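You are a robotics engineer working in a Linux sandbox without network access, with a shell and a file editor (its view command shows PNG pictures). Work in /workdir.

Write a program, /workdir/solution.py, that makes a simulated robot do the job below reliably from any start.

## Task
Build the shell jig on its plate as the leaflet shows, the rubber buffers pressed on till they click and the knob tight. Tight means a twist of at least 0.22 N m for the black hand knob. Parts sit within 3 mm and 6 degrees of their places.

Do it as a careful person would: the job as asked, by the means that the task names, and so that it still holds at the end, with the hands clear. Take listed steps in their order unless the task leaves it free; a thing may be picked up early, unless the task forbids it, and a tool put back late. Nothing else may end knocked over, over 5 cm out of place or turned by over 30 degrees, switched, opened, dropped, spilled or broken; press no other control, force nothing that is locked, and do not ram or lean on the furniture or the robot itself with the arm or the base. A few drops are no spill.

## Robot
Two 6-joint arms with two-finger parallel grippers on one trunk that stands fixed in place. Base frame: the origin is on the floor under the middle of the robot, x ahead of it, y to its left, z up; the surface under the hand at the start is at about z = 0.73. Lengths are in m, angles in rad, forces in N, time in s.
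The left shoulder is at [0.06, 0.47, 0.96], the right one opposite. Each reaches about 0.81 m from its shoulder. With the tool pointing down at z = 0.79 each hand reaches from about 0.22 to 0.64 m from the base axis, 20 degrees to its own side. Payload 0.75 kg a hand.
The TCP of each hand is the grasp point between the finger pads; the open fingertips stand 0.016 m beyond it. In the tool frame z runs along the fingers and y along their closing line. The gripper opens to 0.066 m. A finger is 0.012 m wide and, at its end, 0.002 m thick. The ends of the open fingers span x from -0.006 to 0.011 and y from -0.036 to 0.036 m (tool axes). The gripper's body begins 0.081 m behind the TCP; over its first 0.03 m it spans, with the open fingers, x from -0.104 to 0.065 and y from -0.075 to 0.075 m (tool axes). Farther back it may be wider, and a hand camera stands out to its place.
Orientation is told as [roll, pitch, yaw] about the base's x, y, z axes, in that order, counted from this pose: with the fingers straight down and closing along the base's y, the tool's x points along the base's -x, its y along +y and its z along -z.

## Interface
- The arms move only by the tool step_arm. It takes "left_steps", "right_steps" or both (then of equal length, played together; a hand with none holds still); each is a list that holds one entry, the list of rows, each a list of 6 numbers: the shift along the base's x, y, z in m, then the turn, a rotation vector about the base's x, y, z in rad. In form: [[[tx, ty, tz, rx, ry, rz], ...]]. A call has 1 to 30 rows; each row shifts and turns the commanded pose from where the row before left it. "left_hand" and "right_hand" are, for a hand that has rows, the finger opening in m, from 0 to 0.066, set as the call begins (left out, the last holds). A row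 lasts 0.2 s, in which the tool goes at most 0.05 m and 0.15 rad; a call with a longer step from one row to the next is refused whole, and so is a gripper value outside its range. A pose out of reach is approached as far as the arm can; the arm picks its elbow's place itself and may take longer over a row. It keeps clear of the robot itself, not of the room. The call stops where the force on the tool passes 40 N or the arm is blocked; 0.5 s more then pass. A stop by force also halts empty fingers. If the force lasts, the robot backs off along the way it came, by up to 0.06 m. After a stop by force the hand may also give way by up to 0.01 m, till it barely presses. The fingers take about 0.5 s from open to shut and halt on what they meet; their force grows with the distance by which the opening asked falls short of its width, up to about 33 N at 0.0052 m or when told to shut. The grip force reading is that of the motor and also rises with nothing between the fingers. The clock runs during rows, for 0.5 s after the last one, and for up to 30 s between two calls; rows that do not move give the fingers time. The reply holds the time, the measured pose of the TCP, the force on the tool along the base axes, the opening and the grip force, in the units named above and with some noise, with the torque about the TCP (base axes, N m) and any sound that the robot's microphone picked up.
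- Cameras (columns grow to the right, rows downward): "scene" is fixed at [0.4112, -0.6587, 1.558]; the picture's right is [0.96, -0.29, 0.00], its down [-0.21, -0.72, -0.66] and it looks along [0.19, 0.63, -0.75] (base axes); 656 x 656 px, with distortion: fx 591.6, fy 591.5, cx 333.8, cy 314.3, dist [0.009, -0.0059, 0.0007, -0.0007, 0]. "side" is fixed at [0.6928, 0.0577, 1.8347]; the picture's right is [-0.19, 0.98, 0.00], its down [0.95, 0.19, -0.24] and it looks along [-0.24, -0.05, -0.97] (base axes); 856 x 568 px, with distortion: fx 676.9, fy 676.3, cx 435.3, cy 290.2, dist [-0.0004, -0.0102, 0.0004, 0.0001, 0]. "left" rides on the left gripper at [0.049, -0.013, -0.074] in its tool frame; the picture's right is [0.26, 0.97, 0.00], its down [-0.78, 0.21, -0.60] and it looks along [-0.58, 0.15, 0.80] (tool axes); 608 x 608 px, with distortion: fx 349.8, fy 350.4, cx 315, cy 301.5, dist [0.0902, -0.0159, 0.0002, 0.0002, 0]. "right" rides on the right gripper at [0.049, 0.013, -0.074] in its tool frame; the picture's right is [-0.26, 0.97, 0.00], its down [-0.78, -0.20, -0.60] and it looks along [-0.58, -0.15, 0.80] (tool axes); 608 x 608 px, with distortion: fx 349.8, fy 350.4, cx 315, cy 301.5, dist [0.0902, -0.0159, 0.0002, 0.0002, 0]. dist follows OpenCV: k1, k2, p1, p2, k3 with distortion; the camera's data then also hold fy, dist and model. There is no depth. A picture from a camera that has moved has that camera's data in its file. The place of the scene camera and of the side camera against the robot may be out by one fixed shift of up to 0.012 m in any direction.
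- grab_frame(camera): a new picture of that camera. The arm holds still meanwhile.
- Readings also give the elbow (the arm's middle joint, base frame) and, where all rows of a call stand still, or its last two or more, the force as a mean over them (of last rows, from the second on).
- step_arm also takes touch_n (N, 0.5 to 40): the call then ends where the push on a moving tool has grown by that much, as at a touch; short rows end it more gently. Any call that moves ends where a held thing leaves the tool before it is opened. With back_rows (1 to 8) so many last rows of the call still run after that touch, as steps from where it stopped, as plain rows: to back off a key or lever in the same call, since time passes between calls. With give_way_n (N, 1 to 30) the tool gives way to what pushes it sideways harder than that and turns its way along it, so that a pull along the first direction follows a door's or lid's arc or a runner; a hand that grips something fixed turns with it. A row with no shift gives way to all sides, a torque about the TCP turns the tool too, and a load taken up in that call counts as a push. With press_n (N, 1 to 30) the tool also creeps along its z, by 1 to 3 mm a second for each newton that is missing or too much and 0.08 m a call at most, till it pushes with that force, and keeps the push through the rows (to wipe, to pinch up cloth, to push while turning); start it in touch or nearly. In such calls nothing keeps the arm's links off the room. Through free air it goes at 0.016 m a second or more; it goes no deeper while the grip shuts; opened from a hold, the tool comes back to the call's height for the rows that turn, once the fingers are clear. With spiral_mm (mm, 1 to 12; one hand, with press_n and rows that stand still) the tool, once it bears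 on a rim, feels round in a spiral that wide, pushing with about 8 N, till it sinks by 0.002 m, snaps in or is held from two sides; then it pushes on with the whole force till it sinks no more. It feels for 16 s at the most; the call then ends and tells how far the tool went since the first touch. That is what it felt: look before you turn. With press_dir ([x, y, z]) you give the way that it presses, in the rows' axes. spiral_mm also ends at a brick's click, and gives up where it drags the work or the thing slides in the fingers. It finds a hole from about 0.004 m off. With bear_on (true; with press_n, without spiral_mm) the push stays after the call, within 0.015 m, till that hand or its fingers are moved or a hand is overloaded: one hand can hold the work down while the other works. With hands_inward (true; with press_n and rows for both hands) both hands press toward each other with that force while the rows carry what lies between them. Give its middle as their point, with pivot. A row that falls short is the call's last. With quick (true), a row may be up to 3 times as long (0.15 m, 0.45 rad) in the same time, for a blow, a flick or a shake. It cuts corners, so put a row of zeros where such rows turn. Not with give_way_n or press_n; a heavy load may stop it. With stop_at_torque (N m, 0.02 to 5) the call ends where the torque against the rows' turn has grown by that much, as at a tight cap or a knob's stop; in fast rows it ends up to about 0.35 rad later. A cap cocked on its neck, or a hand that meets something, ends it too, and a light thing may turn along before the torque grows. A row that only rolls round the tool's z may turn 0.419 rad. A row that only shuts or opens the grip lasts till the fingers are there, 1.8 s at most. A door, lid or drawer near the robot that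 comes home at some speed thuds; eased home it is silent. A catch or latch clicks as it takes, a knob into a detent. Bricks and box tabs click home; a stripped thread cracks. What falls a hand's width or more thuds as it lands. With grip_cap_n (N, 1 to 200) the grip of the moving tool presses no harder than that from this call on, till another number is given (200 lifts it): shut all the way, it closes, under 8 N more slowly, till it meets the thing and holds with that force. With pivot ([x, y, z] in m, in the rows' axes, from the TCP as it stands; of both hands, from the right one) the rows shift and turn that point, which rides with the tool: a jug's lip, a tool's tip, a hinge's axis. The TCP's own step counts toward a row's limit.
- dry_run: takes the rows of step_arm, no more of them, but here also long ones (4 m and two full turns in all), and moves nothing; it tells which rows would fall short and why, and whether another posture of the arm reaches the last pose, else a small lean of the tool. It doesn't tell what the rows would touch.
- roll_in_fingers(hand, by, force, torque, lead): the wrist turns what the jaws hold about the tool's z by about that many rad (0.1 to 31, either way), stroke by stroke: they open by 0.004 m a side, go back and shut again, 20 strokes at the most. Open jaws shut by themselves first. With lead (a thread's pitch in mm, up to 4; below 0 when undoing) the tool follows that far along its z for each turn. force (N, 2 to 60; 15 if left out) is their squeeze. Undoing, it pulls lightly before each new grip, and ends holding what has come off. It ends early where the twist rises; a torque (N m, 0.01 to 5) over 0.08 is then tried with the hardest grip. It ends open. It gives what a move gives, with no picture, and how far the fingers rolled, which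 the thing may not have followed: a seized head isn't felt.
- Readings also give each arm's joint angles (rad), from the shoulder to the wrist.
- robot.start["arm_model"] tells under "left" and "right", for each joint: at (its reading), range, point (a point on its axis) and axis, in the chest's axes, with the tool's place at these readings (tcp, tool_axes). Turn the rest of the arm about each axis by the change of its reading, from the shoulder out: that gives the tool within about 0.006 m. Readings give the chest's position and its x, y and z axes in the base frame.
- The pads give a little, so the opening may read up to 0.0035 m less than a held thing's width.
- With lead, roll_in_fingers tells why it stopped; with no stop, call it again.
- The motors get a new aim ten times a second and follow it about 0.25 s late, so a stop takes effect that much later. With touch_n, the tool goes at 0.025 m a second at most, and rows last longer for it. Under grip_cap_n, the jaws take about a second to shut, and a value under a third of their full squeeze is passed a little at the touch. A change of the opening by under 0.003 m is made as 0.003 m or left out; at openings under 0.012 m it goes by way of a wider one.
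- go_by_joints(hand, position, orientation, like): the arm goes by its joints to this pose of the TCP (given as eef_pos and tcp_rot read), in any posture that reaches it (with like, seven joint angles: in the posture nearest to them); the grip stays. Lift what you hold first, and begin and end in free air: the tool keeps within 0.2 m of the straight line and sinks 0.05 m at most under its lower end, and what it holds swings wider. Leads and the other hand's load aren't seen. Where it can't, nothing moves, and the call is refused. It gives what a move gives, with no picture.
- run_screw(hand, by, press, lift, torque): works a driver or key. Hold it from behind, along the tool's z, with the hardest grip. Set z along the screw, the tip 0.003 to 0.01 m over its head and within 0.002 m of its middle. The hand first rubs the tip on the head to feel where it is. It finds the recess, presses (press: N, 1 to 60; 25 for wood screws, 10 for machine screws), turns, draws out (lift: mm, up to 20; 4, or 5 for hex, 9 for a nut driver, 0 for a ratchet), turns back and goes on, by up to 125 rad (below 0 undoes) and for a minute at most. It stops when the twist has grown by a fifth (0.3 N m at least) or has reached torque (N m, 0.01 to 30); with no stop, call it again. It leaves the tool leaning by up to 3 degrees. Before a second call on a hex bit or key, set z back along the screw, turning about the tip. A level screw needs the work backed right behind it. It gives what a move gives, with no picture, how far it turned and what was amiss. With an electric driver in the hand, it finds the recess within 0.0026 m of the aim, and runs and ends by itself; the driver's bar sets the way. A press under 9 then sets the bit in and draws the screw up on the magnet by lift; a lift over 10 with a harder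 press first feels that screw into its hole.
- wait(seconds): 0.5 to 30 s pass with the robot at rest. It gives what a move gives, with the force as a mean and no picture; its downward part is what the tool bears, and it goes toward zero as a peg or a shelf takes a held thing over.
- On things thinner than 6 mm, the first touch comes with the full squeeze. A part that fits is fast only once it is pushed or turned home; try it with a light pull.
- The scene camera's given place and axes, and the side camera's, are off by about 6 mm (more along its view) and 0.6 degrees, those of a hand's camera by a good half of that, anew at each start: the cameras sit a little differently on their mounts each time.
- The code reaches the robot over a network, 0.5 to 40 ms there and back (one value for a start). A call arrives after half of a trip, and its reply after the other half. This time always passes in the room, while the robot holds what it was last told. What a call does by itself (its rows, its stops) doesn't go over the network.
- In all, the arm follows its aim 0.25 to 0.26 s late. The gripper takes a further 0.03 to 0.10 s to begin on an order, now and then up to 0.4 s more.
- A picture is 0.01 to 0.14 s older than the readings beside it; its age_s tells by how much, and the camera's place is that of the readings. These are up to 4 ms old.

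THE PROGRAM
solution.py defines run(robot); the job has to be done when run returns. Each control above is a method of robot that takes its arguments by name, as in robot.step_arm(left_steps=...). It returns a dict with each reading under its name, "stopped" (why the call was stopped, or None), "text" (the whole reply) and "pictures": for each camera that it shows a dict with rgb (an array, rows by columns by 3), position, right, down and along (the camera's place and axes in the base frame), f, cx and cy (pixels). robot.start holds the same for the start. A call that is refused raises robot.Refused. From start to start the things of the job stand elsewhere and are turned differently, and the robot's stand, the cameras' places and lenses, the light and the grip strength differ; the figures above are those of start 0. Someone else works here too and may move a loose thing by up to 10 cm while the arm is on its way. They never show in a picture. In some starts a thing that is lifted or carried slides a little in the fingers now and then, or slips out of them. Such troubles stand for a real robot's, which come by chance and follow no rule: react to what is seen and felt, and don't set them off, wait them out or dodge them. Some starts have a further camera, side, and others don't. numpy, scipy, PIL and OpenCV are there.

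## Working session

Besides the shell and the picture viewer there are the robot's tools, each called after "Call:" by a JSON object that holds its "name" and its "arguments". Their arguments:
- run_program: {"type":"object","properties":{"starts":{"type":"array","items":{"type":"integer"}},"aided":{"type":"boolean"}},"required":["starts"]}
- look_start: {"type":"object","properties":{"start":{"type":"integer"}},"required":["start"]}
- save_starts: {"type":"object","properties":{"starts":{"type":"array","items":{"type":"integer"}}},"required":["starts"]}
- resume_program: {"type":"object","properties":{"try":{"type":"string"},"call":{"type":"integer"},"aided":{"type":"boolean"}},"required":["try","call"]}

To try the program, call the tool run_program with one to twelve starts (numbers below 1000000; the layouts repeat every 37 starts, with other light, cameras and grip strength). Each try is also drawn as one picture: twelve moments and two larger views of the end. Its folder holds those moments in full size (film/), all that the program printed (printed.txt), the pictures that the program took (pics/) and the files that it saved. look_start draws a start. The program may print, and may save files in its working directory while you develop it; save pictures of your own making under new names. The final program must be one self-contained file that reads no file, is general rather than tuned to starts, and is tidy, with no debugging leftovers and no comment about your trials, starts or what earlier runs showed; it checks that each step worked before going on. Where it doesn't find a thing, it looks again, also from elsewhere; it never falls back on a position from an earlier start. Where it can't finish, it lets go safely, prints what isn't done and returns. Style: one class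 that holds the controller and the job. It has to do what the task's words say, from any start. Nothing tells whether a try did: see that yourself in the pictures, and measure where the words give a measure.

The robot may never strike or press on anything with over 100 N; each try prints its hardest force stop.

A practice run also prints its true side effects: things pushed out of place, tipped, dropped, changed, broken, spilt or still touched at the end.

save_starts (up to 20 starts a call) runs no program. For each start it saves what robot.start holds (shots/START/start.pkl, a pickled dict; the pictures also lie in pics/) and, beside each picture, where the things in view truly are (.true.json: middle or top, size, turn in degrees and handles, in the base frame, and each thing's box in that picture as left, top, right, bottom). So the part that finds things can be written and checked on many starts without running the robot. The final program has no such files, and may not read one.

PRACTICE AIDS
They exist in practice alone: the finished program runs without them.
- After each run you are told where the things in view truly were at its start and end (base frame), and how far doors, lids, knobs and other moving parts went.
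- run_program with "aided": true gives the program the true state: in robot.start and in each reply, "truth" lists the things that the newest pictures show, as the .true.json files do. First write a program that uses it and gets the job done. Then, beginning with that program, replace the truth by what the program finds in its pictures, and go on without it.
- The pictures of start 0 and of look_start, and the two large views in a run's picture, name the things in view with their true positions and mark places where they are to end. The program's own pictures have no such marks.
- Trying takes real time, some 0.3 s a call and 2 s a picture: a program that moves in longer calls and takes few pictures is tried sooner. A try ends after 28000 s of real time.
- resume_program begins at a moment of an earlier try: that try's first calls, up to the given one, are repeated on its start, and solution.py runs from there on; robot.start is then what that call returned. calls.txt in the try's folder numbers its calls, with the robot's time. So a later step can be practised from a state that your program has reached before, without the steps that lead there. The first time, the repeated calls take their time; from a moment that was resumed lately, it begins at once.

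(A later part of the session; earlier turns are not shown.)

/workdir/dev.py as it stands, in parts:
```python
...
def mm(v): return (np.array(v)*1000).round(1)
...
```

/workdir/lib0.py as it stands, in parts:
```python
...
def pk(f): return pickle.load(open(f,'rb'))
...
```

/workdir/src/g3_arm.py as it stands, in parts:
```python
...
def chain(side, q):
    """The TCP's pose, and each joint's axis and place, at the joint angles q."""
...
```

View /workdir/runs/026_start167/film.png

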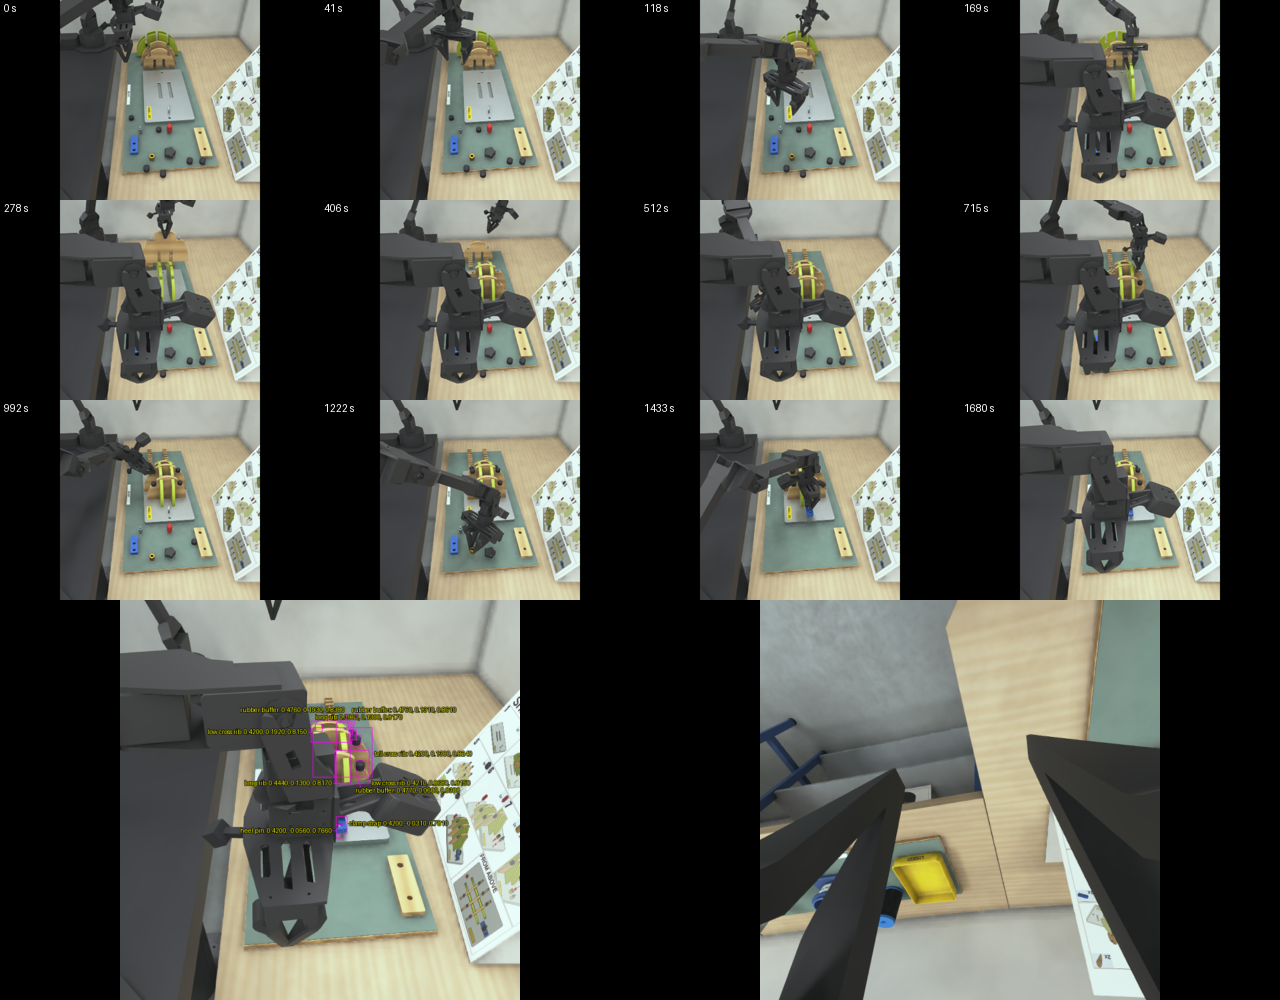

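```bash
cd /workdir && sed -n '1,40p' runs/026_start157/log.txt | cut -c1-170; grep -n 'PLACE 5' runs/026_start157/log.txt | head -1; awk '/PLACE 5/{f=1} f' runs/026_start157/log.txt | head -50 | cut -c1-170
```

```text
[5 68s] look left im 1 score 0.70 corr [47.8 -12.1 -95.8 -4.8 5.2 1.5]
[7 76s] look left im 2 score 0.70 corr [-2.8 -3.4 -2.0 -1.3 0.2 -1.0]
[9 220s] look left im 3 score 0.78 corr [-2.1 -2.5 0.5 0.2 1.3 0.4]
[13 254s] look right im 4 score 0.75 corr [-54.7 -13.2 -3.0 -5.1 0.2 2.4]
[15 262s] look right im 5 score 0.75 corr [2.0 1.0 1.3 -0.7 0.5 0.3]
[17 267s] look right im 6 score 0.72 corr [1.9 -0.9 -2.1 -0.5 -1.3 -1.1]
[17 267s] seek ['knob', 'buffer', 'post', 'sleeve', 'strap', 'pin']
[19 280s] look right im 7 score 0.68 corr [-2.6 7.1 3.6 2.3 -0.2 -3.2]
[21 315s] look right im 8 score 0.75 corr [-0.1 -0.5 0.6 -1.3 -0.3 -0.2]
[23 331s] look right im 9 score 0.72 corr [-0.1 0.6 -0.1 -0.9 0.2 -0.3]
[25 348s] look right im 10 score 0.73 corr [0.0 -1.6 0.6 -1.6 -0.8 0.3]
[27 365s] look right im 11 score 0.79 corr [-0.0 0.4 -2.5 0.0 -0.1 -0.5]
[29 376s] look right im 12 score 0.64 corr [3.1 -2.5 3.6 0.4 -1.4 -1.0]
[29 393s] sought; missing []
      buffer [-7.8 -593.8 0.5] tilt 53 0.47
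      post [122.7 -443.5 -2.0] tilt 90 0.58
      buffer [43.2 -369.6 8.4] tilt 0 0.70
      buffer [28.1 -321.6 8.5] tilt 0 0.71
      buffer [44.9 -255.6 8.4] tilt 0 0.68
      buffer [-205.3 -294.9 -3.5] tilt 180 0.69
      pin [-154.0 -379.6 18.9] tilt 0 0.65
      knob [-82.3 -309.5 11.9] tilt 0 0.68
      buffer [-37.7 -244.3 8.4] tilt 0 0.71
      sleeve [-137.1 -220.1 8.7] tilt 0 0.70
      strap [-161.7 -110.9 5.9] tilt 0 0.65
[29 393s] === PLACE 0 long rib
[29 412s] PLAN 7s long rib [-10.0 345.0 70.3] tilt 0 
     take left cost 5.1 pad [-30.0 0.0 92.7] rel 25 lean 25 skew 0 cam under open 24 q [-0.26  0.22  2.1   0.26  0.39 -0.61] 
     put  left cost 5.5 pad [-30.0 0.0 92.7] rel 25 lean 25 skew 0 cam under open 24 q [-0.58  0.97  0.74 -0.43  1.19  1.  ] at [24.0 0.0 14.7] tilt 0
[32 439s] look left im 13 score 0.59 corr [3.9 -5.3 2.2 0.0 -0.7 -1.0]
[32 444s]   follow True [0.3 0.7 -0.6 0.1 -0.0 -0.1] long rib [-9.9 345.0 70.1] tilt 0 TRUE [-10.0 345.0 70.0] tilt 0
[33 447s]   arrive 1 to [0.4 -1.6 -3.4 0.3 -0.2 -1.5]
[34 449s]   arrive 1 to [-0.7 -1.3 -2.6 -0.6 0.7 0.4]
[36 454s] picked long rib gap 0.0115
[40 474s] look left im 14 score 0.74 corr [1.6 -3.3 4.2 0.1 0.2 0.4]
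[40 486s]   held 0.68 grip [9.6 9.8 -2.8 -0.4 0.2 0.2] long rib [23.1 -2.1 106.0] tilt 1 TRUE [23.0 -2.0 106.0] tilt 1
[45 498s]   arrive 5 to [-3.5 0.7 4.5 -0.3 0.3 -0.1]
[46 501s]   lower to 5.0 True calls 0 off [-3.5 2.0 -2.4 -1.4 0.6 -0.8]
[48 506s]     push 2.5 moved [-3.9 -0.6 1.3 0.2 0.1 -0.1] F [11.7, -8.1, 8.2] gap 0.0115
[49 509s]     push 5 moved [3.4 -1.7 -2.3 -0.4 0.0 -0.1] F [-4.3, 2.6, 10.8] gap 0.0115
138:[151 1125s] === PLACE 5 buffer
[151 1125s] === PLACE 5 buffer
[153 1133s] look right im 31 score 0.00 corr [0.0 0.0 0.0 0.0 0.0 0.0]
[153 1136s] examine False buffer [-7.8 -593.8 0.5] tilt 53 rests False TRUE [43.0 -369.0 8.0] tilt 0
[153 1136s] seek ['buffer']
[155 1144s] look right im 32 score 0.00 corr [0.0 0.0 0.0 0.0 0.0 0.0]
[155 1147s] sought; missing []
      buffer [28.1 -321.6 8.5] tilt 0 0.71
      buffer [44.9 -255.6 8.4] tilt 0 0.68
      buffer [-205.3 -294.9 -3.5] tilt 180 0.69
      buffer [-37.7 -244.3 8.4] tilt 0 0.71
      buffer [43.2 -369.6 8.4] tilt 0 0.70
      buffer [9.1 -600.4 -2.2] tilt 78 0.47
[157 1152s] look right im 33 score 0.00 corr [0.0 0.0 0.0 0.0 0.0 0.0]
[157 1161s] examine False buffer [9.1 -600.4 -2.2] tilt 78 rests False TRUE [43.0 -369.0 8.0] tilt 0
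[157 1161s] seek ['buffer']
[159 1169s] look right im 34 score 0.00 corr [0.0 0.0 0.0 0.0 0.0 0.0]
[159 1176s] sought; missing []
      buffer [28.1 -321.6 8.5] tilt 0 0.71
      buffer [44.9 -255.6 8.4] tilt 0 0.68
      buffer [-205.3 -294.9 -3.5] tilt 180 0.69
      buffer [-37.7 -244.3 8.4] tilt 0 0.71
      buffer [43.2 -369.6 8.4] tilt 0 0.70
      buffer [23.3 -600.5 -2.1] tilt 79 0.49
[161 1183s] look right im 35 score 0.00 corr [0.0 0.0 0.0 0.0 0.0 0.0]
[161 1193s] examine False buffer [23.3 -600.5 -2.1] tilt 79 rests False TRUE [43.0 -369.0 8.0] tilt 0
[161 1193s] seek ['buffer']
[163 1199s] look right im 36 score 0.00 corr [0.0 0.0 0.0 0.0 0.0 0.0]
[165 1210s] look right im 37 score 0.76 corr [-0.1 0.3 0.1 -0.9 0.0 -0.2]
[167 1216s] look right im 38 score 0.70 corr [0.1 0.1 -0.8 1.8 0.6 -0.3]
[167 1219s] sought; missing []
      buffer [44.9 -255.6 8.4] tilt 0 0.68
      buffer [-205.3 -294.9 -3.5] tilt 180 0.69
      buffer [-37.7 -244.3 8.4] tilt 0 0.71
      buffer [28.1 -321.6 8.5] tilt 0 0.71
      buffer [43.2 -369.6 8.4] tilt 0 0.70
      buffer [-0.7 -598.2 -0.2] tilt 103 0.53
[169 1229s] look right im 39 score 0.00 corr [0.0 0.0 0.0 0.0 0.0 0.0]
[171 1245s] look right im 40 score 0.00 corr [0.0 0.0 0.0 0.0 0.0 0.0]
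[171 1245s] examine False buffer [-0.7 -598.2 -0.2] tilt 103 rests False TRUE [43.0 -369.0 8.0] tilt 0
[171 1245s] !!! TROUBLE no buffer is to be found ['fill', 'fill', 'bring', 'choose']
[171 1245s] recovered
[171 1245s] === PLACE 5 buffer
[171 1245s] seek ['buffer']
[173 1251s] look right im 41 score 0.00 corr [0.0 0.0 0.0 0.0 0.0 0.0]
[175 1267s] look right im 42 score 0.77 corr [-0.1 0.3 0.3 -0.7 -0.0 -0.1]
[177 1277s] look right im 43 score 0.71 corr [0.2 -0.1 -0.1 1.0 0.6 -0.3]
[177 1282s] sought; missing []
      buffer [44.9 -255.6 8.4] tilt 0 0.68
      buffer [-205.3 -294.9 -3.5] tilt 180 0.69
      buffer [-37.7 -244.3 8.4] tilt 0 0.71
```

```bash
cd /workdir && cat dev.py sh.py ed.py drv.py
```

```text
import pickle,glob,time,sys
import build
exec(build.core())
from lib0 import save,tile,pk,load,truth
np.set_printoptions(linewidth=200,suppress=True)
def mm(v): return (np.array(v)*1000).round(1)
def readq(r,h): return np.array(r[h+'_joint angles'])[[0,1,3,4,5,6]]*MIRROR[h]
def zoom(v,c,half,n=400,S=None,up=None,only=None):
    "virtual camera from the same eye looking at c; half = half width (m) at c"
    z=unit(c-v.T[:3,3]); u=EZ if up is None else np.array(up,float); x=unit(np.cross(z,u)); y=np.cross(z,x)
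    g=(np.arange(n)+0.5-n/2)/(n/2)*half; P=c+g[None,:,None]*x+g[:,None,None]*y
    uv=project(v,P.reshape(-1,3)).reshape(n,n,2).astype(np.float32)
    im=np.clip(cv2.remap(v.image,uv[...,0],uv[...,1],cv2.INTER_CUBIC),0,255).astype(np.uint8)
    d=np.linalg.norm(c-v.T[:3,3])
    for b in only or S or []:
        k=visible_edges(v,b,S,2); Q=apply(b.T,b.shape.point[k])-v.T[:3,3]
        for q in Q:
            u=np.array([q@x,q@y])/(q@z)*d/half*n/2+n/2-0.5
            if abs(u-n/2).max()<n/2: cv2.circle(im,tuple((u*16).astype(int)),14,(255,0,0),-1,cv2.LINE_AA,4)
    return im
def label(im,t):
    im=np.ascontiguousarray(im); cv2.putText(im,str(t),(3,14),0,0.5,(0,0,255),1); return im
_K={}
def shapes():
    if not _K: _K.update(kit_shapes())
    return _K
def rundir(r): return sorted(glob.glob('/workdir/runs/%03d_*'%r))[0] if isinstance(r,int) else r
def getview(r,n,D=None):
    d=rundir(r); D=D or pk(d+'/dev.pkl'); v=Record(**D['views'][n])
    v.rgb=cv2.imread(d+'/im%03d.jpg'%n)[...,::-1].copy(); v.image=cv2.GaussianBlur(v.rgb.astype(np.float32),(0,0),0.6); v.hidden=np.zeros(v.image.shape[:2],bool)
    if hasattr(v,'hand'): v.hidden=hand_mask(v,v.T@inverse(v.mount),v.gap)
    v.maps=edge_maps(v)
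    for b in v.bodies: b.shape=shapes()[b.kind]
    return v
def overlay(v,S=None,sc=1):
    S=S or v.bodies; im=cv2.resize(np.clip(v.image,0,255).astype(np.uint8),None,fx=sc,fy=sc,interpolation=cv2.INTER_CUBIC)
    for b in S:
        k=visible_edges(v,b,S,4)
        if not len(k): continue
        P=apply(b.T,b.shape.point[k]); off,_,tr=match_edges(v,P,b.shape.tangent[k]@b.T[:3,:3].T,1)
        for u,t in zip(project(v,P),tr): cv2.circle(im,tuple((((u+0.5)*sc-0.5)*16).astype(int)),14,(0,90,255) if t>0.3 else (255,0,0),-1,cv2.LINE_AA,4)
    return label(im[::-1,::-1].copy() if getattr(v,'cam','') in SHOULDER else im,getattr(v,'n',''))
def offline(v):
    b=JigBuilder.__new__(JigBuilder); b.shapes=shapes(); b.bodies=list(v.bodies); b.board=b.bodies[0]; b.chart_ground()
    b.arms=[Record(side=s,held=None,mat_colour=np.array([115.,134,123])) for s in SHOULDER]; b.left,b.right=b.arms; return b
def mock(O):
    class R: start=load(0)
    b=JigBuilder(R); b.lay_out(pose(p=(O[0],O[1],0.742))); b.chart_ground(); return b
def show(h,b):
    T=h.T@h.H; R=T[:3,:3]; pad=mm(apply(h.H,PAD))
    return '%s cost %.1f pad %s lean %.0f skew %.0f cam %s heading %.0f open %.0f q %s'%(h.arm.side,h.cost,pad,np.degrees(np.arccos(-R[2,2])),np.degrees(np.arcsin(R[2,1])),'under' if R[2,0]<=0 else 'over',np.degrees(np.arctan2(-R[1,0],-R[0,0])),h.opening*1000,b.joints(h.arm,T).round(2))
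def built(O,n=5):
    b=mock(O); b.bodies=[b.board]
    for pl in b.places[:n]:
        pl.part=b.body(pl.kind,b.target(pl),fixed=True); pl.part.placed=True; b.bodies.append(pl.part)
    return b
# sh.py rundir list-of-views [scale]
from dev import *
r=[d for d in sorted(glob.glob('runs/*')) if d.endswith(sys.argv[1])][-1] if not sys.argv[1].startswith('runs') else sys.argv[1]
D=pk(r+'/dev.pkl'); ns=eval(sys.argv[2]); ns=[n if n>=0 else len(D['views'])+n for n in ns]
ims=[overlay(getview(r,n,D)) for n in ns]; sz=int(sys.argv[3]) if len(sys.argv)>3 else 608
save('a',tile(ims,min(len(ims),1900//sz),(sz,sz)))
def sub(f,a,b,n=1):
    f=f if '.' in f else __import__('glob').glob('/workdir/src/%s*.py'%f)[0]
    s=open(f).read(); assert s.count(a)==n,(f,a,s.count(a)); open(f,'w').write(s.replace(a,b))
def method(f,name,new):
    "replace (or append) a method/function"
    import re
    f=__import__('glob').glob('/workdir/src/%s*.py'%f)[0]; s=open(f).read(); ind='    ' if '/c' in f[12:] else ''
    m=re.search(r'^%sdef %s\(.*?(?=^%s[^\s]|\Z)'%(ind,name,ind),s,re.S|re.M)
    new=new.strip('\n')+'\n' if new.strip() else ''
    if m: s=s[:m.start()]+new+(re.search(r'\n*\Z',m.group(0)).group(0)[1:] if new else '')+s[m.end():]
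    else: s=s.rstrip('\n')+('\n\n' if ind else '\n\n\n')+new+('' if ind else '\n\n')
    open(f,'w').write(s)
from dev import *
D=pk(sys.argv[1]+'/dev.pkl')
for d in D['drives'][-int(sys.argv[2]):]:
    print(d.n,d.rows,'miss',mm(d.goal-d.q),'way',d.way,'trim',mm(d.trim[d.way,range(6)]),'xyz',mm(chain(d.side,d.q)[0][:3,3]-chain(d.side,d.goal)[0][:3,3]),d.F)
```

```bash
cd /workdir && python3 sh.py 026_start157 '[7,31,33]' 500; grep -h -A12 'sought' runs/026_start168/log.txt | head -14; grep -h -A12 'sought' runs/026_start150/log.txt | head -14
```

```text
[28 440s] sought; missing []
      buffer [-54.1 -598.3 -1.5] tilt 111 0.49
      post [63.6 -390.7 20.0] tilt 0 0.63
      buffer [7.0 -306.5 8.4] tilt 0 0.66
      buffer [74.3 -344.5 8.5] tilt 0 0.55
      pin [77.0 -270.4 18.9] tilt 0 0.58
      buffer [-106.7 -391.9 8.5] tilt 0 0.72
      strap [-137.8 -303.7 5.8] tilt 0 0.71
      buffer [-58.7 -398.8 8.4] tilt 0 0.75
      buffer [-140.1 -240.2 8.5] tilt 0 0.71
      knob [-137.5 -51.3 11.9] tilt 0 0.55
      sleeve [68.5 -305.8 9.0] tilt 0 0.72
[28 440s] === PLACE 0 long rib
--
[28 377s] sought; missing []
      buffer [-6.2 -597.2 -2.0] tilt 118 0.44
      knob [10.6 -378.6 11.8] tilt 0 0.56
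      post [122.4 -414.9 8.0] tilt 0 0.66
      buffer [4.0 -291.5 8.5] tilt 0 0.70
      buffer [61.9 -308.5 8.3] tilt 0 0.66
      strap [-142.7 -367.8 5.7] tilt 0 0.72
      buffer [-67.7 -248.3 8.5] tilt 0 0.71
      buffer [-137.1 -175.9 8.5] tilt 0 0.70
      pin [-121.9 -210.2 18.9] tilt 0 0.62
      buffer [-173.0 -136.9 8.6] tilt 0 0.68
      sleeve [-138.0 -83.0 8.9] tilt 0 0.74
[28 377s] === PLACE 0 long rib
--
```

View /workdir/v/a.png

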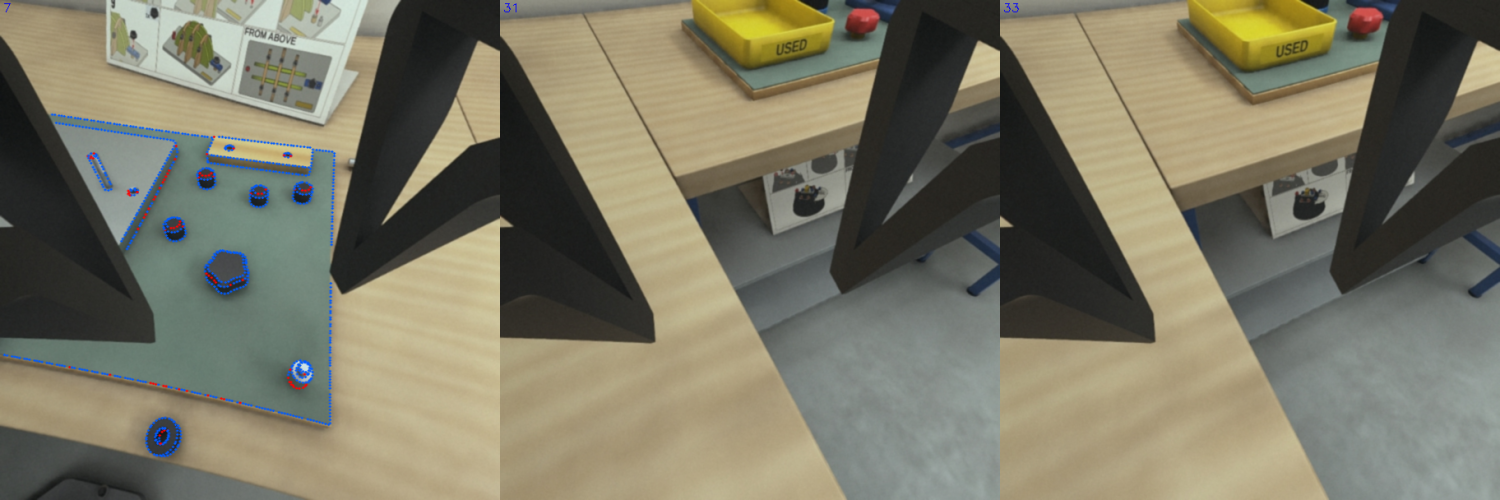

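```bash
cd /workdir && grep -n 'PLACE\|TROUBLE' runs/026_start168/log.txt | cut -c1-200 | sed -n '6,40p'; awk '/force on the tool/{c++} c>=1' runs/026_start168/log.txt | head -3 | cut -c1-170; grep -n -B22 -m1 'STOPPED' runs/026_start168/log.txt | cut -c1-190
```

```text
143:[163 1425s] === PLACE 5 buffer
181:[181 1580s] !!! TROUBLE no buffer is to be found ['fill', 'fill', 'bring', 'choose']
183:[181 1580s] === PLACE 5 buffer
233:[207 1837s] !!! TROUBLE no buffer is to be found ['fill', 'fill', 'bring', 'choose']
235:[207 1837s] === PLACE 5 buffer
288:[252 2213s] !!! TROUBLE the left arm was stopped: stopped in row 7 (left hand): the force on the tool passed its limit at 40 N (the readings are from after the stop); the commanded pose is now the
290:[252 2213s] === PLACE 5 buffer
316:[289 2406s] === PLACE 6 buffer
345:[341 2613s] !!! TROUBLE the left hand does not come to its place ['fill', 'fill', 'bring', 'insert', 'put', 'enter', 'arrive', 'arrive']
355:[353 2648s] === PLACE 6 buffer
384:[404 2851s] !!! TROUBLE the left hand does not come to its place ['fill', 'fill', 'bring', 'insert', 'put', 'enter', 'arrive', 'arrive']
394:[416 2888s] === PLACE 6 buffer
419:[457 3044s] !!! TROUBLE the left hand does not come to its place ['fill', 'fill', 'bring', 'carry', 'pick', 'pick', 'arrive', 'arrive']
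421:[457 3044s] === PLACE 6 buffer
426:[464 3112s] !!! TROUBLE there is no way to get at the buffer ['fill', 'fill', 'bring', 'carry', 'next_move', 'next_move']
428:[464 3112s] === PLACE 6 buffer
441:[499 3262s] !!! TROUBLE the left hand does not come to its place ['fill', 'fill', 'bring', 'insert', 'put', 'enter', 'arrive', 'arrive']
   STOPPED 252 stopped in row 7 (left hand): the force on the tool passed its limit at 40 N (the readings are from after the stop); the commanded pose is now the measured
[252 2213s] picked buffer gap 0.0314
[252 2213s] !!! TROUBLE the left arm was stopped: stopped in row 7 (left hand): the force on the tool passed its limit at 40 N (the readings are from after the stop); the
264-[229 2020s] look right im 62 score 0.70 corr [-1.3 -0.4 3.0 0.8 0.1 -0.2]
265-[231 2039s] look right im 63 score 0.70 corr [0.2 1.0 -0.9 -0.6 -0.1 0.3]
266-[233 2046s] look right im 64 score 0.62 corr [-1.2 -0.7 -0.2 -0.5 0.3 0.2]
267-[235 2053s] look right im 65 score 0.57 corr [1.3 -1.8 0.1 -0.6 -0.2 -0.7]
268-[237 2064s] look right im 66 score 0.72 corr [-0.9 0.5 -1.3 0.3 -0.2 -0.8]
269-[241 2099s] look left im 67 score 0.64 corr [1.1 -0.5 -0.0 -0.2 -0.1 -0.1]
270-[243 2117s] look left im 68 score 0.71 corr [-3.1 -1.7 -1.3 0.4 1.2 0.9]
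271-[243 2127s] sought; missing ['sleeve']
272-      buffer [-139.7 -240.3 8.5] tilt 0 0.71
273-      buffer [-107.3 -391.7 8.5] tilt 0 0.72
274-      buffer [-59.3 -398.7 8.4] tilt 0 0.75
275-      buffer [74.3 -344.5 8.5] tilt 0 0.55
276-      buffer [7.0 -306.5 8.4] tilt 0 0.66
277-      buffer [127.8 31.7 8.5] tilt 0 0.67
278-[245 2147s] look left im 69 score 0.69 corr [-0.9 -2.7 -1.9 0.6 0.6 0.2]
279-[245 2150s] examine True buffer [127.9 31.9 7.8] tilt 0 rests True TRUE [128.0 31.0 8.0] tilt 0
280-[245 2167s] PLAN 6s buffer [127.9 31.9 7.8] tilt 0 
281-     take left cost 9.9 pad [1.3 0.0 14.7] rel 26 lean 26 skew -0 cam under open 32 q [-0.59  1.08  0.84 -0.43  0.95  1.02] 
282-     put  left cost 6.9 pad [1.3 0.0 14.7] rel 26 lean 26 skew -2 cam under open 32 q [-0.92  0.93  0.81  0.2   1.   -0.57] perch at [55.9 -62.2 91.9] tilt 2
283-[248 2191s] look left im 70 score 0.71 corr [0.2 -0.2 -0.2 0.8 -0.2 -0.3]
284-[248 2191s]   follow True [-0.4 -0.0 0.6 0.2 -0.7 -0.2] buffer [128.1 31.3 7.6] tilt 0 TRUE [128.0 31.0 8.0] tilt 0
285-[249 2194s]   arrive 1 to [5.5 4.2 -7.7 -0.3 0.2 0.9]
286:   STOPPED 252 stopped in row 7 (left hand): the force on the tool passed its limit at 40 N (the readings are from after the stop); the commanded pose is now the measured one
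```

```bash
cd /workdir && sed -n '290,356p' runs/026_start168/log.txt | cut -c1-190; cat > drv.py <<'E'
from dev import *
D=pk(sys.argv[1]+'/dev.pkl'); a,b=int(sys.argv[2]),int(sys.argv[3])
for d in D['drives']:
    if a<=d.n<=b: print(d.n,d.rows,'miss',mm(d.goal-d.q),'way',d.way,'trim',mm(d.trim[d.way,range(6)]).round(),'xyz',mm(chain(d.side,d.q)[0][:3,3]-chain(d.side,d.goal)[0][:3,3]),d.F)
E
python3 drv.py runs/026_start168 325 341;  python3 drv.py runs/026_start168 248 252
```

```text
[252 2213s] === PLACE 5 buffer
[256 2230s] look right im 71 score 0.71 corr [0.6 0.4 -0.8 -1.0 -0.6 0.5]
[256 2233s] examine True buffer [7.3 -306.4 8.4] tilt 0 rests True TRUE [7.0 -306.0 8.0] tilt 0
[256 2266s] PLAN 9s buffer [7.3 -306.4 8.4] tilt 0 
     take right cost 2.4 pad [0.0 0.0 11.5] rel 15 lean 15 skew 0 cam under open 32 q [ 0.58  0.64  1.69 -0.24  0.99  2.39] 
     put  right cost 5.4 pad [0.0 0.0 11.5] rel 15 lean 15 skew 0 cam under open 32 q [ 0.9   0.98  0.71 -0.26  1.34  1.12] at [55.9 -62.2 85.9] tilt 0
[259 2288s] look right im 72 score 0.80 corr [-3.0 4.8 -1.1 -1.5 -0.1 -0.3]
[259 2288s]   follow True [-0.9 0.4 0.5 -0.5 -0.3 -0.1] buffer [6.8 -306.7 8.3] tilt 0 TRUE [7.0 -306.0 8.0] tilt 0
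[260 2290s]   arrive 1 to [4.4 -3.3 -1.5 1.3 -0.1 0.2]
[261 2292s]   arrive 1 to [-2.1 3.7 -1.3 -0.2 -0.9 -0.4]
[263 2302s] picked buffer gap 0.0174
[265 2311s] look right im 73 score 0.55 corr [-1.7 -1.4 -0.7 0.2 0.6 -0.4]
[265 2312s]   held 0.59 grip [0.4 -2.8 -0.2 0.1 -0.1 0.0] buffer [60.3 -62.1 125.6] tilt 0 TRUE [60.0 -62.0 126.0] tilt 0
[271 2332s]   arrive 6 to [2.8 -3.2 -0.8 0.2 0.2 0.4]
[274 2346s]     push 1.25 moved [-5.8 6.9 0.9 0.1 0.2 0.0] F [-2.0, -2.4, 8.1] gap 0.0174
[275 2350s]     push 2.5 moved [-0.8 4.8 2.0 0.3 0.1 -0.1] F [0.2, 0.6, 12.4] gap 0.0174
[275 2350s]   lower to 5.0 False calls 3 off [4.5 0.4 -1.7 2.4 4.0 5.6]
[277 2357s] look right im 74 score 0.54 corr [0.4 -0.7 -0.2 -0.1 -0.1 -0.2]
[277 2358s]   held 0.57 grip [0.8 1.7 -0.3 -0.0 -0.0 -0.0] buffer [64.2 -58.4 125.2] tilt 1 TRUE [64.0 -58.0 126.0] tilt 0
[280 2371s]   arrive 3 to [-0.4 2.7 -2.2 -0.0 -0.7 0.8]
[282 2379s]   lower to 5.0 True calls 1 off [10.2 -6.8 7.4 1.7 0.1 -3.0]
[284 2388s]     push 2.5 moved [-4.0 10.3 0.2 -0.1 -0.1 0.1] F [-12.1, -14.5, 9.2] gap 0.019
   SOUND 285 heard: snap
[285 2394s]     push 5 moved [-6.9 8.7 0.9 -0.4 -0.6 -1.3] F [-0.5, -1.2, 17.6] gap 0.019
[285 2394s]   lower to -1.0 False calls 3 off [1.6 8.1 10.2 1.5 -0.2 1.9]
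[289 2406s] CHECKPOINT p5
[289 2406s] === PLACE 6 buffer
[293 2416s] look right im 75 score 0.53 corr [0.1 -2.5 -1.2 -0.2 0.1 -0.4]
[293 2420s] examine True buffer [-139.3 -240.5 8.2] tilt 0 rests True TRUE [-140.0 -240.0 8.0] tilt 0
[293 2433s] PLAN 11s buffer [-139.3 -240.5 8.2] tilt 0 
     take right cost 2.5 pad [0.0 0.0 10.0] rel 18 lean 18 skew 0 cam under open 32 q [ 1.    0.51  1.98 -0.29  0.88  2.52] 
     put  right cost 1.6 pad [0.0 0.0 10.0] rel 18 lean 18 skew 0 cam under open 32 q [ 1.21  0.83  1.32 -0.14  0.67  0.26] at [-140.0 30.0 0.0] tilt 0
[296 2460s] look right im 76 score 0.66 corr [-0.2 -0.7 0.1 1.5 0.3 -0.6]
[296 2460s]   follow True [-1.1 -0.1 -1.8 1.4 -0.3 -0.2] buffer [-137.9 -240.8 8.0] tilt 0 TRUE [-140.0 -240.0 8.0] tilt 0
[297 2463s]   arrive 1 to [3.4 -1.7 2.3 0.3 -0.4 -0.6]
[298 2465s]   arrive 1 to [-0.5 2.9 -5.6 0.4 -0.5 -0.6]
[300 2471s] picked buffer gap 0.0174
[302 2482s] look right im 77 score 0.66 corr [1.0 -1.0 -0.3 -0.4 0.5 0.0]
[302 2483s]   held 0.65 grip [0.0 -10.2 -0.0 -0.9 -0.1 -0.8] buffer [-139.4 30.9 28.6] tilt 1 TRUE [-139.0 30.0 28.0] tilt 1
[303 2486s]   arrive 1 to [-3.8 5.0 -0.2 0.3 0.6 -0.5]
[305 2495s]     push 1.0 moved [2.0 0.8 -0.5 0.2 0.4 -0.0] F [-0.4, -0.1, 8.4] gap 0.0174
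[306 2500s]     push 2 moved [-1.2 -0.8 3.8 0.0 0.1 -0.1] F [2.8, 9.0, 9.8] gap 0.0174
[306 2500s]   lower to -1.0 True calls 3 off [-0.9 2.9 5.2 0.9 2.2 0.9]
[310 2512s] look right im 78 score 0.66 corr [-0.1 -0.8 0.1 -0.6 0.5 0.3]
[310 2513s]   follow True [0.4 -0.3 0.4 -0.4 0.2 -0.2] buffer [-139.5 30.9 8.3] tilt 0 TRUE [-139.0 30.0 8.0] tilt 0
[310 2518s] PLAN 5s buffer [-139.5 30.9 8.3] tilt 0 
     take left cost 2.0 pad [0.0 0.0 10.0] rel 18 lean 18 skew 0 cam under open 32 q [-1.17  0.61  1.78  0.43  0.61 -1.24] 
     put  left cost 3.8 pad [0.0 0.0 10.0] rel 18 lean 18 skew 0 cam under open 32 q [-0.88  0.88  0.83  0.24  1.25 -0.92] at [55.7 -0.1 109.1] tilt 0
[314 2535s] look left im 79 score 0.69 corr [3.0 0.8 1.5 0.1 0.6 -1.0]
[314 2536s]   follow True [0.0 -0.5 0.1 0.0 -0.5 0.0] buffer [-139.5 30.4 8.3] tilt 0 TRUE [-139.0 30.0 8.0] tilt 0
[321 2550s]   arrive 7 to [14.1 -1.6 5.4 0.4 0.7 -0.1]
[324 2556s]   arrive 3 to [1.6 0.4 3.9 -0.7 0.7 -0.4]
[326 2561s] picked buffer gap 0.0171
[328 2574s] look left im 80 score 0.57 corr [1.2 -2.1 1.2 -0.0 -0.5 -0.6]
[328 2576s]   held 0.62 grip [1.0 -1.2 -0.3 -0.8 0.1 -0.9] buffer [65.5 -0.2 153.5] tilt 3 TRUE [66.0 0.0 154.0] tilt 2
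[341 2613s] !!! TROUBLE the left hand does not come to its place ['fill', 'fill', 'bring', 'insert', 'put', 'enter', 'arrive', 'arrive']
[343 2623s] look left im 81 score 0.69 corr [0.7 0.2 1.0 0.1 0.7 -0.9]
[343 2624s]   held 0.76 grip [0.6 -0.2 -0.2 0.0 0.0 -0.0] buffer [-135.1 26.8 41.0] tilt 2 TRUE [-135.0 26.0 41.0] tilt 1
[346 2634s]   arrive 3 to [25.6 -7.2 4.5 -0.4 0.9 2.4]
[348 2638s]     push 1.0 moved [36.2 -11.8 3.6 1.9 3.2 4.0] F [-1.0, 4.5, -1.9] gap 0.0171
[349 2640s]     push 2 moved [36.4 -9.9 6.7 1.6 3.9 3.9] F [0.5, 0.3, -0.3] gap 0.0171
[349 2640s]   lower to -1.0 False calls 3 off [109.5 -36.4 24.3 7.1 7.7 14.3]
[353 2648s] look left im 82 score 0.69 corr [2.9 0.4 1.5 0.1 0.9 -1.0]
[353 2648s]   follow True [0.0 -0.6 -0.9 -0.1 0.8 -0.1] buffer [-127.7 38.2 8.3] tilt 0 TRUE [-127.0 38.0 8.0] tilt 0
[353 2648s] recovered
[353 2648s] === PLACE 6 buffer
[357 2658s] look right im 83 score 0.67 corr [1.2 -0.3 0.7 0.9 -0.4 -0.0]
326 6 miss [  4.1  17.1  12.7 -22.7 -55.4   2. ] way [ 0 -1 -1 -1  1  1] trim [ 0.  0. 34.  0.  0.  0.] xyz [ 3.1  3.3 11. ] [4.8, -9.1, -7.2]
327 26 miss [  4.  -52.7 115.7 -29.6 -84.8 -15.2] way [ 1  1  1  1 -1 -1] trim [0. 0. 0. 0. 0. 0.] xyz [5.1 0.  5.4] [-9.2, 11.7, -2.5]
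329 7 miss [  8.  -38.7 119.6 -32.1 -82.7 -14.1] way [-1 -1  1  1 -1 -1] trim [0. 0. 0. 0. 0. 0.] xyz [ 5.9 -3.9 15.4] [16.4, -20.5, -0.7]
330 7 miss [  6.1 -30.9 113.  -24.  -74.8  -4.8] way [-1 -1  1  1 -1 -1] trim [ 5. -8.  8. -8. -8. -8.] xyz [ 5.9 -4.6 17.8] [18.9, -23.2, 0.1]
331 7 miss [  1.  -28.5 116.5 -16.7 -78.   -5.1] way [-1 -1  1  1 -1 -1] trim [  8. -15.  15. -15. -15. -11.] xyz [ 7.2 -3.5 19.9] [18.5, -22.5, 0.3]
332 7 miss [  1.3 -24.  112.  -10.5 -74.2   1.7] way [-1 -1  1  1 -1 -1] trim [  9. -20.  20. -20. -20. -13.] xyz [ 6.2 -4.4 21. ] [19.3, -22.9, 0.3]
333 7 miss [  0.5 -22.4 111.6  -3.7 -72.2  -2.3] way [-1 -1  1  1 -1 -1] trim [  9. -24.  24. -24. -24. -13.] xyz [ 5.8 -5.2 21.6] [18.4, -22.8, 1.0]
334 7 miss [  0.4 -21.  114.3  -3.7 -68.   -2.4] way [-1 -1  1  1 -1 -1] trim [  9. -28.  28. -25. -28. -14.] xyz [ 6.7 -6.3 23.5] [18.1, -21.5, 0.6]
335 8 miss [ -0.3  -5.8  90.5  -7.1 -57.4   1.6] way [-1 -1  1  1 -1 -1] trim [ 10. -32.  32. -26. -32. -14.] xyz [ 6.3 -4.3 25.3] [19.0, -23.3, 1.3]
336 8 miss [  0.4 -12.1  97.5  -5.6 -57.8  -0.5] way [-1 -1  1  1 -1 -1] trim [  9. -34.  37. -28. -37. -14.] xyz [ 6.4 -5.5 23.7] [18.4, -23.6, 0.2]
337 8 miss [  0.8   0.1  81.7  -0.4 -50.7   1.5] way [-1 -1  1  1 -1 -1] trim [ 10. -39.  41. -30. -41. -14.] xyz [ 4.7 -5.5 25.8] [19.2, -22.5, 1.5]
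338 8 miss [ -1.2   4.7  74.4  -3.4 -41.6   6.5] way [-1 -1  1  1 -1 -1] trim [ 10. -39.  45. -31. -45. -14.] xyz [ 6.3 -4.8 26.6] [15.7, -20.1, 1.7]
339 8 miss [  0.7  -1.4  73.5   1.5 -41.1   4.5] way [-1 -1  1  1 -1 -1] trim [  9. -37.  49. -32. -49. -11.] xyz [ 4.5 -5.9 22.4] [18.4, -23.1, 1.4]
340 7 miss [  0.5   2.2  62.5  -2.5 -28.9   1.5] way [-1 -1  1  1 -1 -1] trim [ 10. -37.  53. -31. -53. -10.] xyz [ 5.3 -5.7 21.5] [18.4, -21.9, 0.4]
341 1 miss [  2.8 -25.9 121.5 -20.7 -80.8 -12. ] way [0 0 0 0 0 0] trim [0. 0. 0. 0. 0. 0.] xyz [ 6.1 -2.7 23.4] [-14.5, 20.1, -3.9]
249 5 miss [ -0.4  -6.2  17.   -5.4 -18.6   0.7] way [-1  1 -1 -1 -1  1] trim [0. 0. 0. 0. 0. 0.] xyz [0.1 0.1 0.7] [-14.1, 9.4, 3.3]
250 6 miss [ -5.2   6.8  17.2   2.3 -25.9  -7.2] way [-1  1 -1 -1 -1 -1] trim [-0. -3.  8. -3. -8.  0.] xyz [2.3 0.6 9.2] [-23.0, 17.6, 13.7]
251 6 miss [ -7.4   8.3  10.3  -1.6 -23.4  -4.5] way [-1  1 -1 -1 -1 -1] trim [ -4.   3.  17.  -2. -17.  -5.] xyz [2.5 3.  7.7] [-24.3, 19.8, 19.0]
```

```bash
cd /workdir && grep -n 'PLACE\|TROUBLE' runs/026_start182/log.txt | cut -c1-200 | sed -n '1,60p'; sed -n '1,32p' runs/026_start182/log.txt | tail -18 | cut -c1-150
```

```text
45:[50 578s] === PLACE 0 long rib
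65:[73 724s] === PLACE 1 long rib
85:[97 871s] === PLACE 2 tall rib
109:[119 1029s] === PLACE 3 low rib
132:[142 1233s] === PLACE 4 low rib
155:[165 1429s] === PLACE 5 buffer
203:[217 1739s] === PLACE 6 buffer
222:[252 1985s] !!! TROUBLE the right hand does not come to its place ['fill', 'fill', 'bring', 'insert', 'put', 'enter', 'arrive', 'arrive']
232:[262 2023s] === PLACE 6 buffer
254:[295 2217s] === PLACE 7 buffer
279:[331 2399s] !!! TROUBLE the right arm was stopped: stopped in row 3 (right hand): the force on the tool passed its limit at 40 N (the readings are from after the stop); the commanded pose is now t
282:[338 2441s] === PLACE 7 buffer
292:[343 2480s] !!! TROUBLE there is no way to get at the buffer ['fill', 'fill', 'bring', 'carry', 'next_move', 'next_move']
294:[343 2480s] === PLACE 7 buffer
346:[434 2871s] === PLACE 8 buffer
366:[461 2997s] === PLACE 9 buffer
405:[523 3229s] === PLACE 10 buffer
434:[561 3441s] === PLACE 11 post
447:[599 3541s] !!! TROUBLE the right hand does not come to its place ['fill', 'fill', 'bring', 'carry', 'set_down', 'put', 'arrive', 'arrive']
451:[618 3598s] === PLACE 11 post
493:[684 3819s] === PLACE 12 sleeve
506:[715 3918s] !!! TROUBLE the right hand does not come to its place ['fill', 'fill', 'bring', 'insert', 'put', 'enter', 'arrive', 'arrive']
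516:[735 3974s] === PLACE 12 sleeve
528:[755 4049s] !!! TROUBLE the right arm was stopped: stopped in row 5 (right hand): the held thing left the tool; the commanded pose is now the measured one ['carry', 'pick', 'pick', 'shift', 'glide
530:[758 4053s] === PLACE 12 sleeve
556:[792 4175s] === PLACE 13 pin
578:[821 4272s] === PLACE 14 strap
591:[848 4357s] !!! TROUBLE the right hand does not come to its place ['fill', 'fill', 'bring', 'insert', 'put', 'enter', 'arrive', 'arrive']
601:[862 4417s] === PLACE 14 strap
614:[891 4562s] !!! TROUBLE the right hand does not come to its place ['fill', 'fill', 'bring', 'insert', 'put', 'enter', 'arrive', 'arrive']
624:[903 4613s] === PLACE 14 strap
637:[932 4699s] !!! TROUBLE the right hand does not come to its place ['fill', 'fill', 'bring', 'insert', 'put', 'enter', 'arrive', 'arrive']
647:[947 4741s] === PLACE 14 strap
660:[979 4843s] !!! TROUBLE the right hand does not come to its place ['fill', 'fill', 'bring', 'insert', 'put', 'enter', 'arrive', 'arrive']
670:[994 4905s] === PLACE 14 strap
698:[1040 5082s] === PLACE 15 knob
712:[1071 5191s] !!! TROUBLE the right hand does not come to its place ['fill', 'fill', 'bring', 'insert', 'start_thread', 'enter', 'arrive', 'arrive']
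715:[1075 5201s] === PLACE 15 knob
726:[1099 5311s] !!! TROUBLE the right arm was stopped: stopped in row 6 (right hand): the force on the tool passed its limit at 48 N (the readings are from after the stop); the commanded pose is now 
728:[1099 5311s] === PLACE 15 knob
779:[1168 5726s] !!! TROUBLE no knob is to be found ['fill', 'fill', 'bring', 'choose']
781:[1168 5726s] === PLACE 15 knob
834:[1240 6172s] !!! TROUBLE no knob is to be found ['fill', 'fill', 'bring', 'choose']
836:[1240 6172s] === PLACE 15 knob
889:[1312 6602s] !!! TROUBLE no knob is to be found ['fill', 'fill', 'bring', 'choose']
      buffer [-51.8 -599.0 -2.9] tilt 110 0.46
      buffer [-4.1 -451.2 -2.1] tilt 90 0.68
      buffer [62.8 -424.2 -2.1] tilt 90 0.72
      buffer [27.0 -353.5 8.5] tilt 0 0.73
      buffer [57.8 -240.3 8.6] tilt 0 0.67
      pin [148.2 -49.4 7.0] tilt 0 0.61
      knob [-134.0 -384.8 12.0] tilt 0 0.66
      strap [-140.2 -263.7 5.8] tilt 0 0.76
      buffer [-39.2 -273.4 8.5] tilt 0 0.72
      post [-82.8 -342.6 20.1] tilt 0 0.76
      buffer [-159.0 -148.9 8.5] tilt 0 0.72
      sleeve [-131.0 -105.1 8.9] tilt 0 0.74
[32 480s] look left im 13 score 0.82 corr [1.7 0.8 0.5 1.0 0.7 -0.7]
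[32 488s] examine True pin [148.7 -47.9 6.8] tilt 0 rests True TRUE [149.0 -48.0 7.0] tilt 0
[32 499s] PLAN 2s pin [148.7 -47.9 6.8] tilt 0 
     take left cost 2.9 pad [0.0 0.0 22.0] rel 27 lean 27 skew 0 cam under open 26 q [-0.63  0.98  1.05 -0.04  0.67  0.03] 
     put  left cost 2.3 pad [0.0 0.0 22.0] rel 27 lean 27 skew 0 cam under open 26 q [-0.83  0.73  1.53 -0.46  1.21  2.38] at [-140.0 -30.0 0.0] tilt 
[35 520s] look left im 14 score 0.83 corr [0.3 -0.6 0.1 0.6 0.1 -0.0]
```

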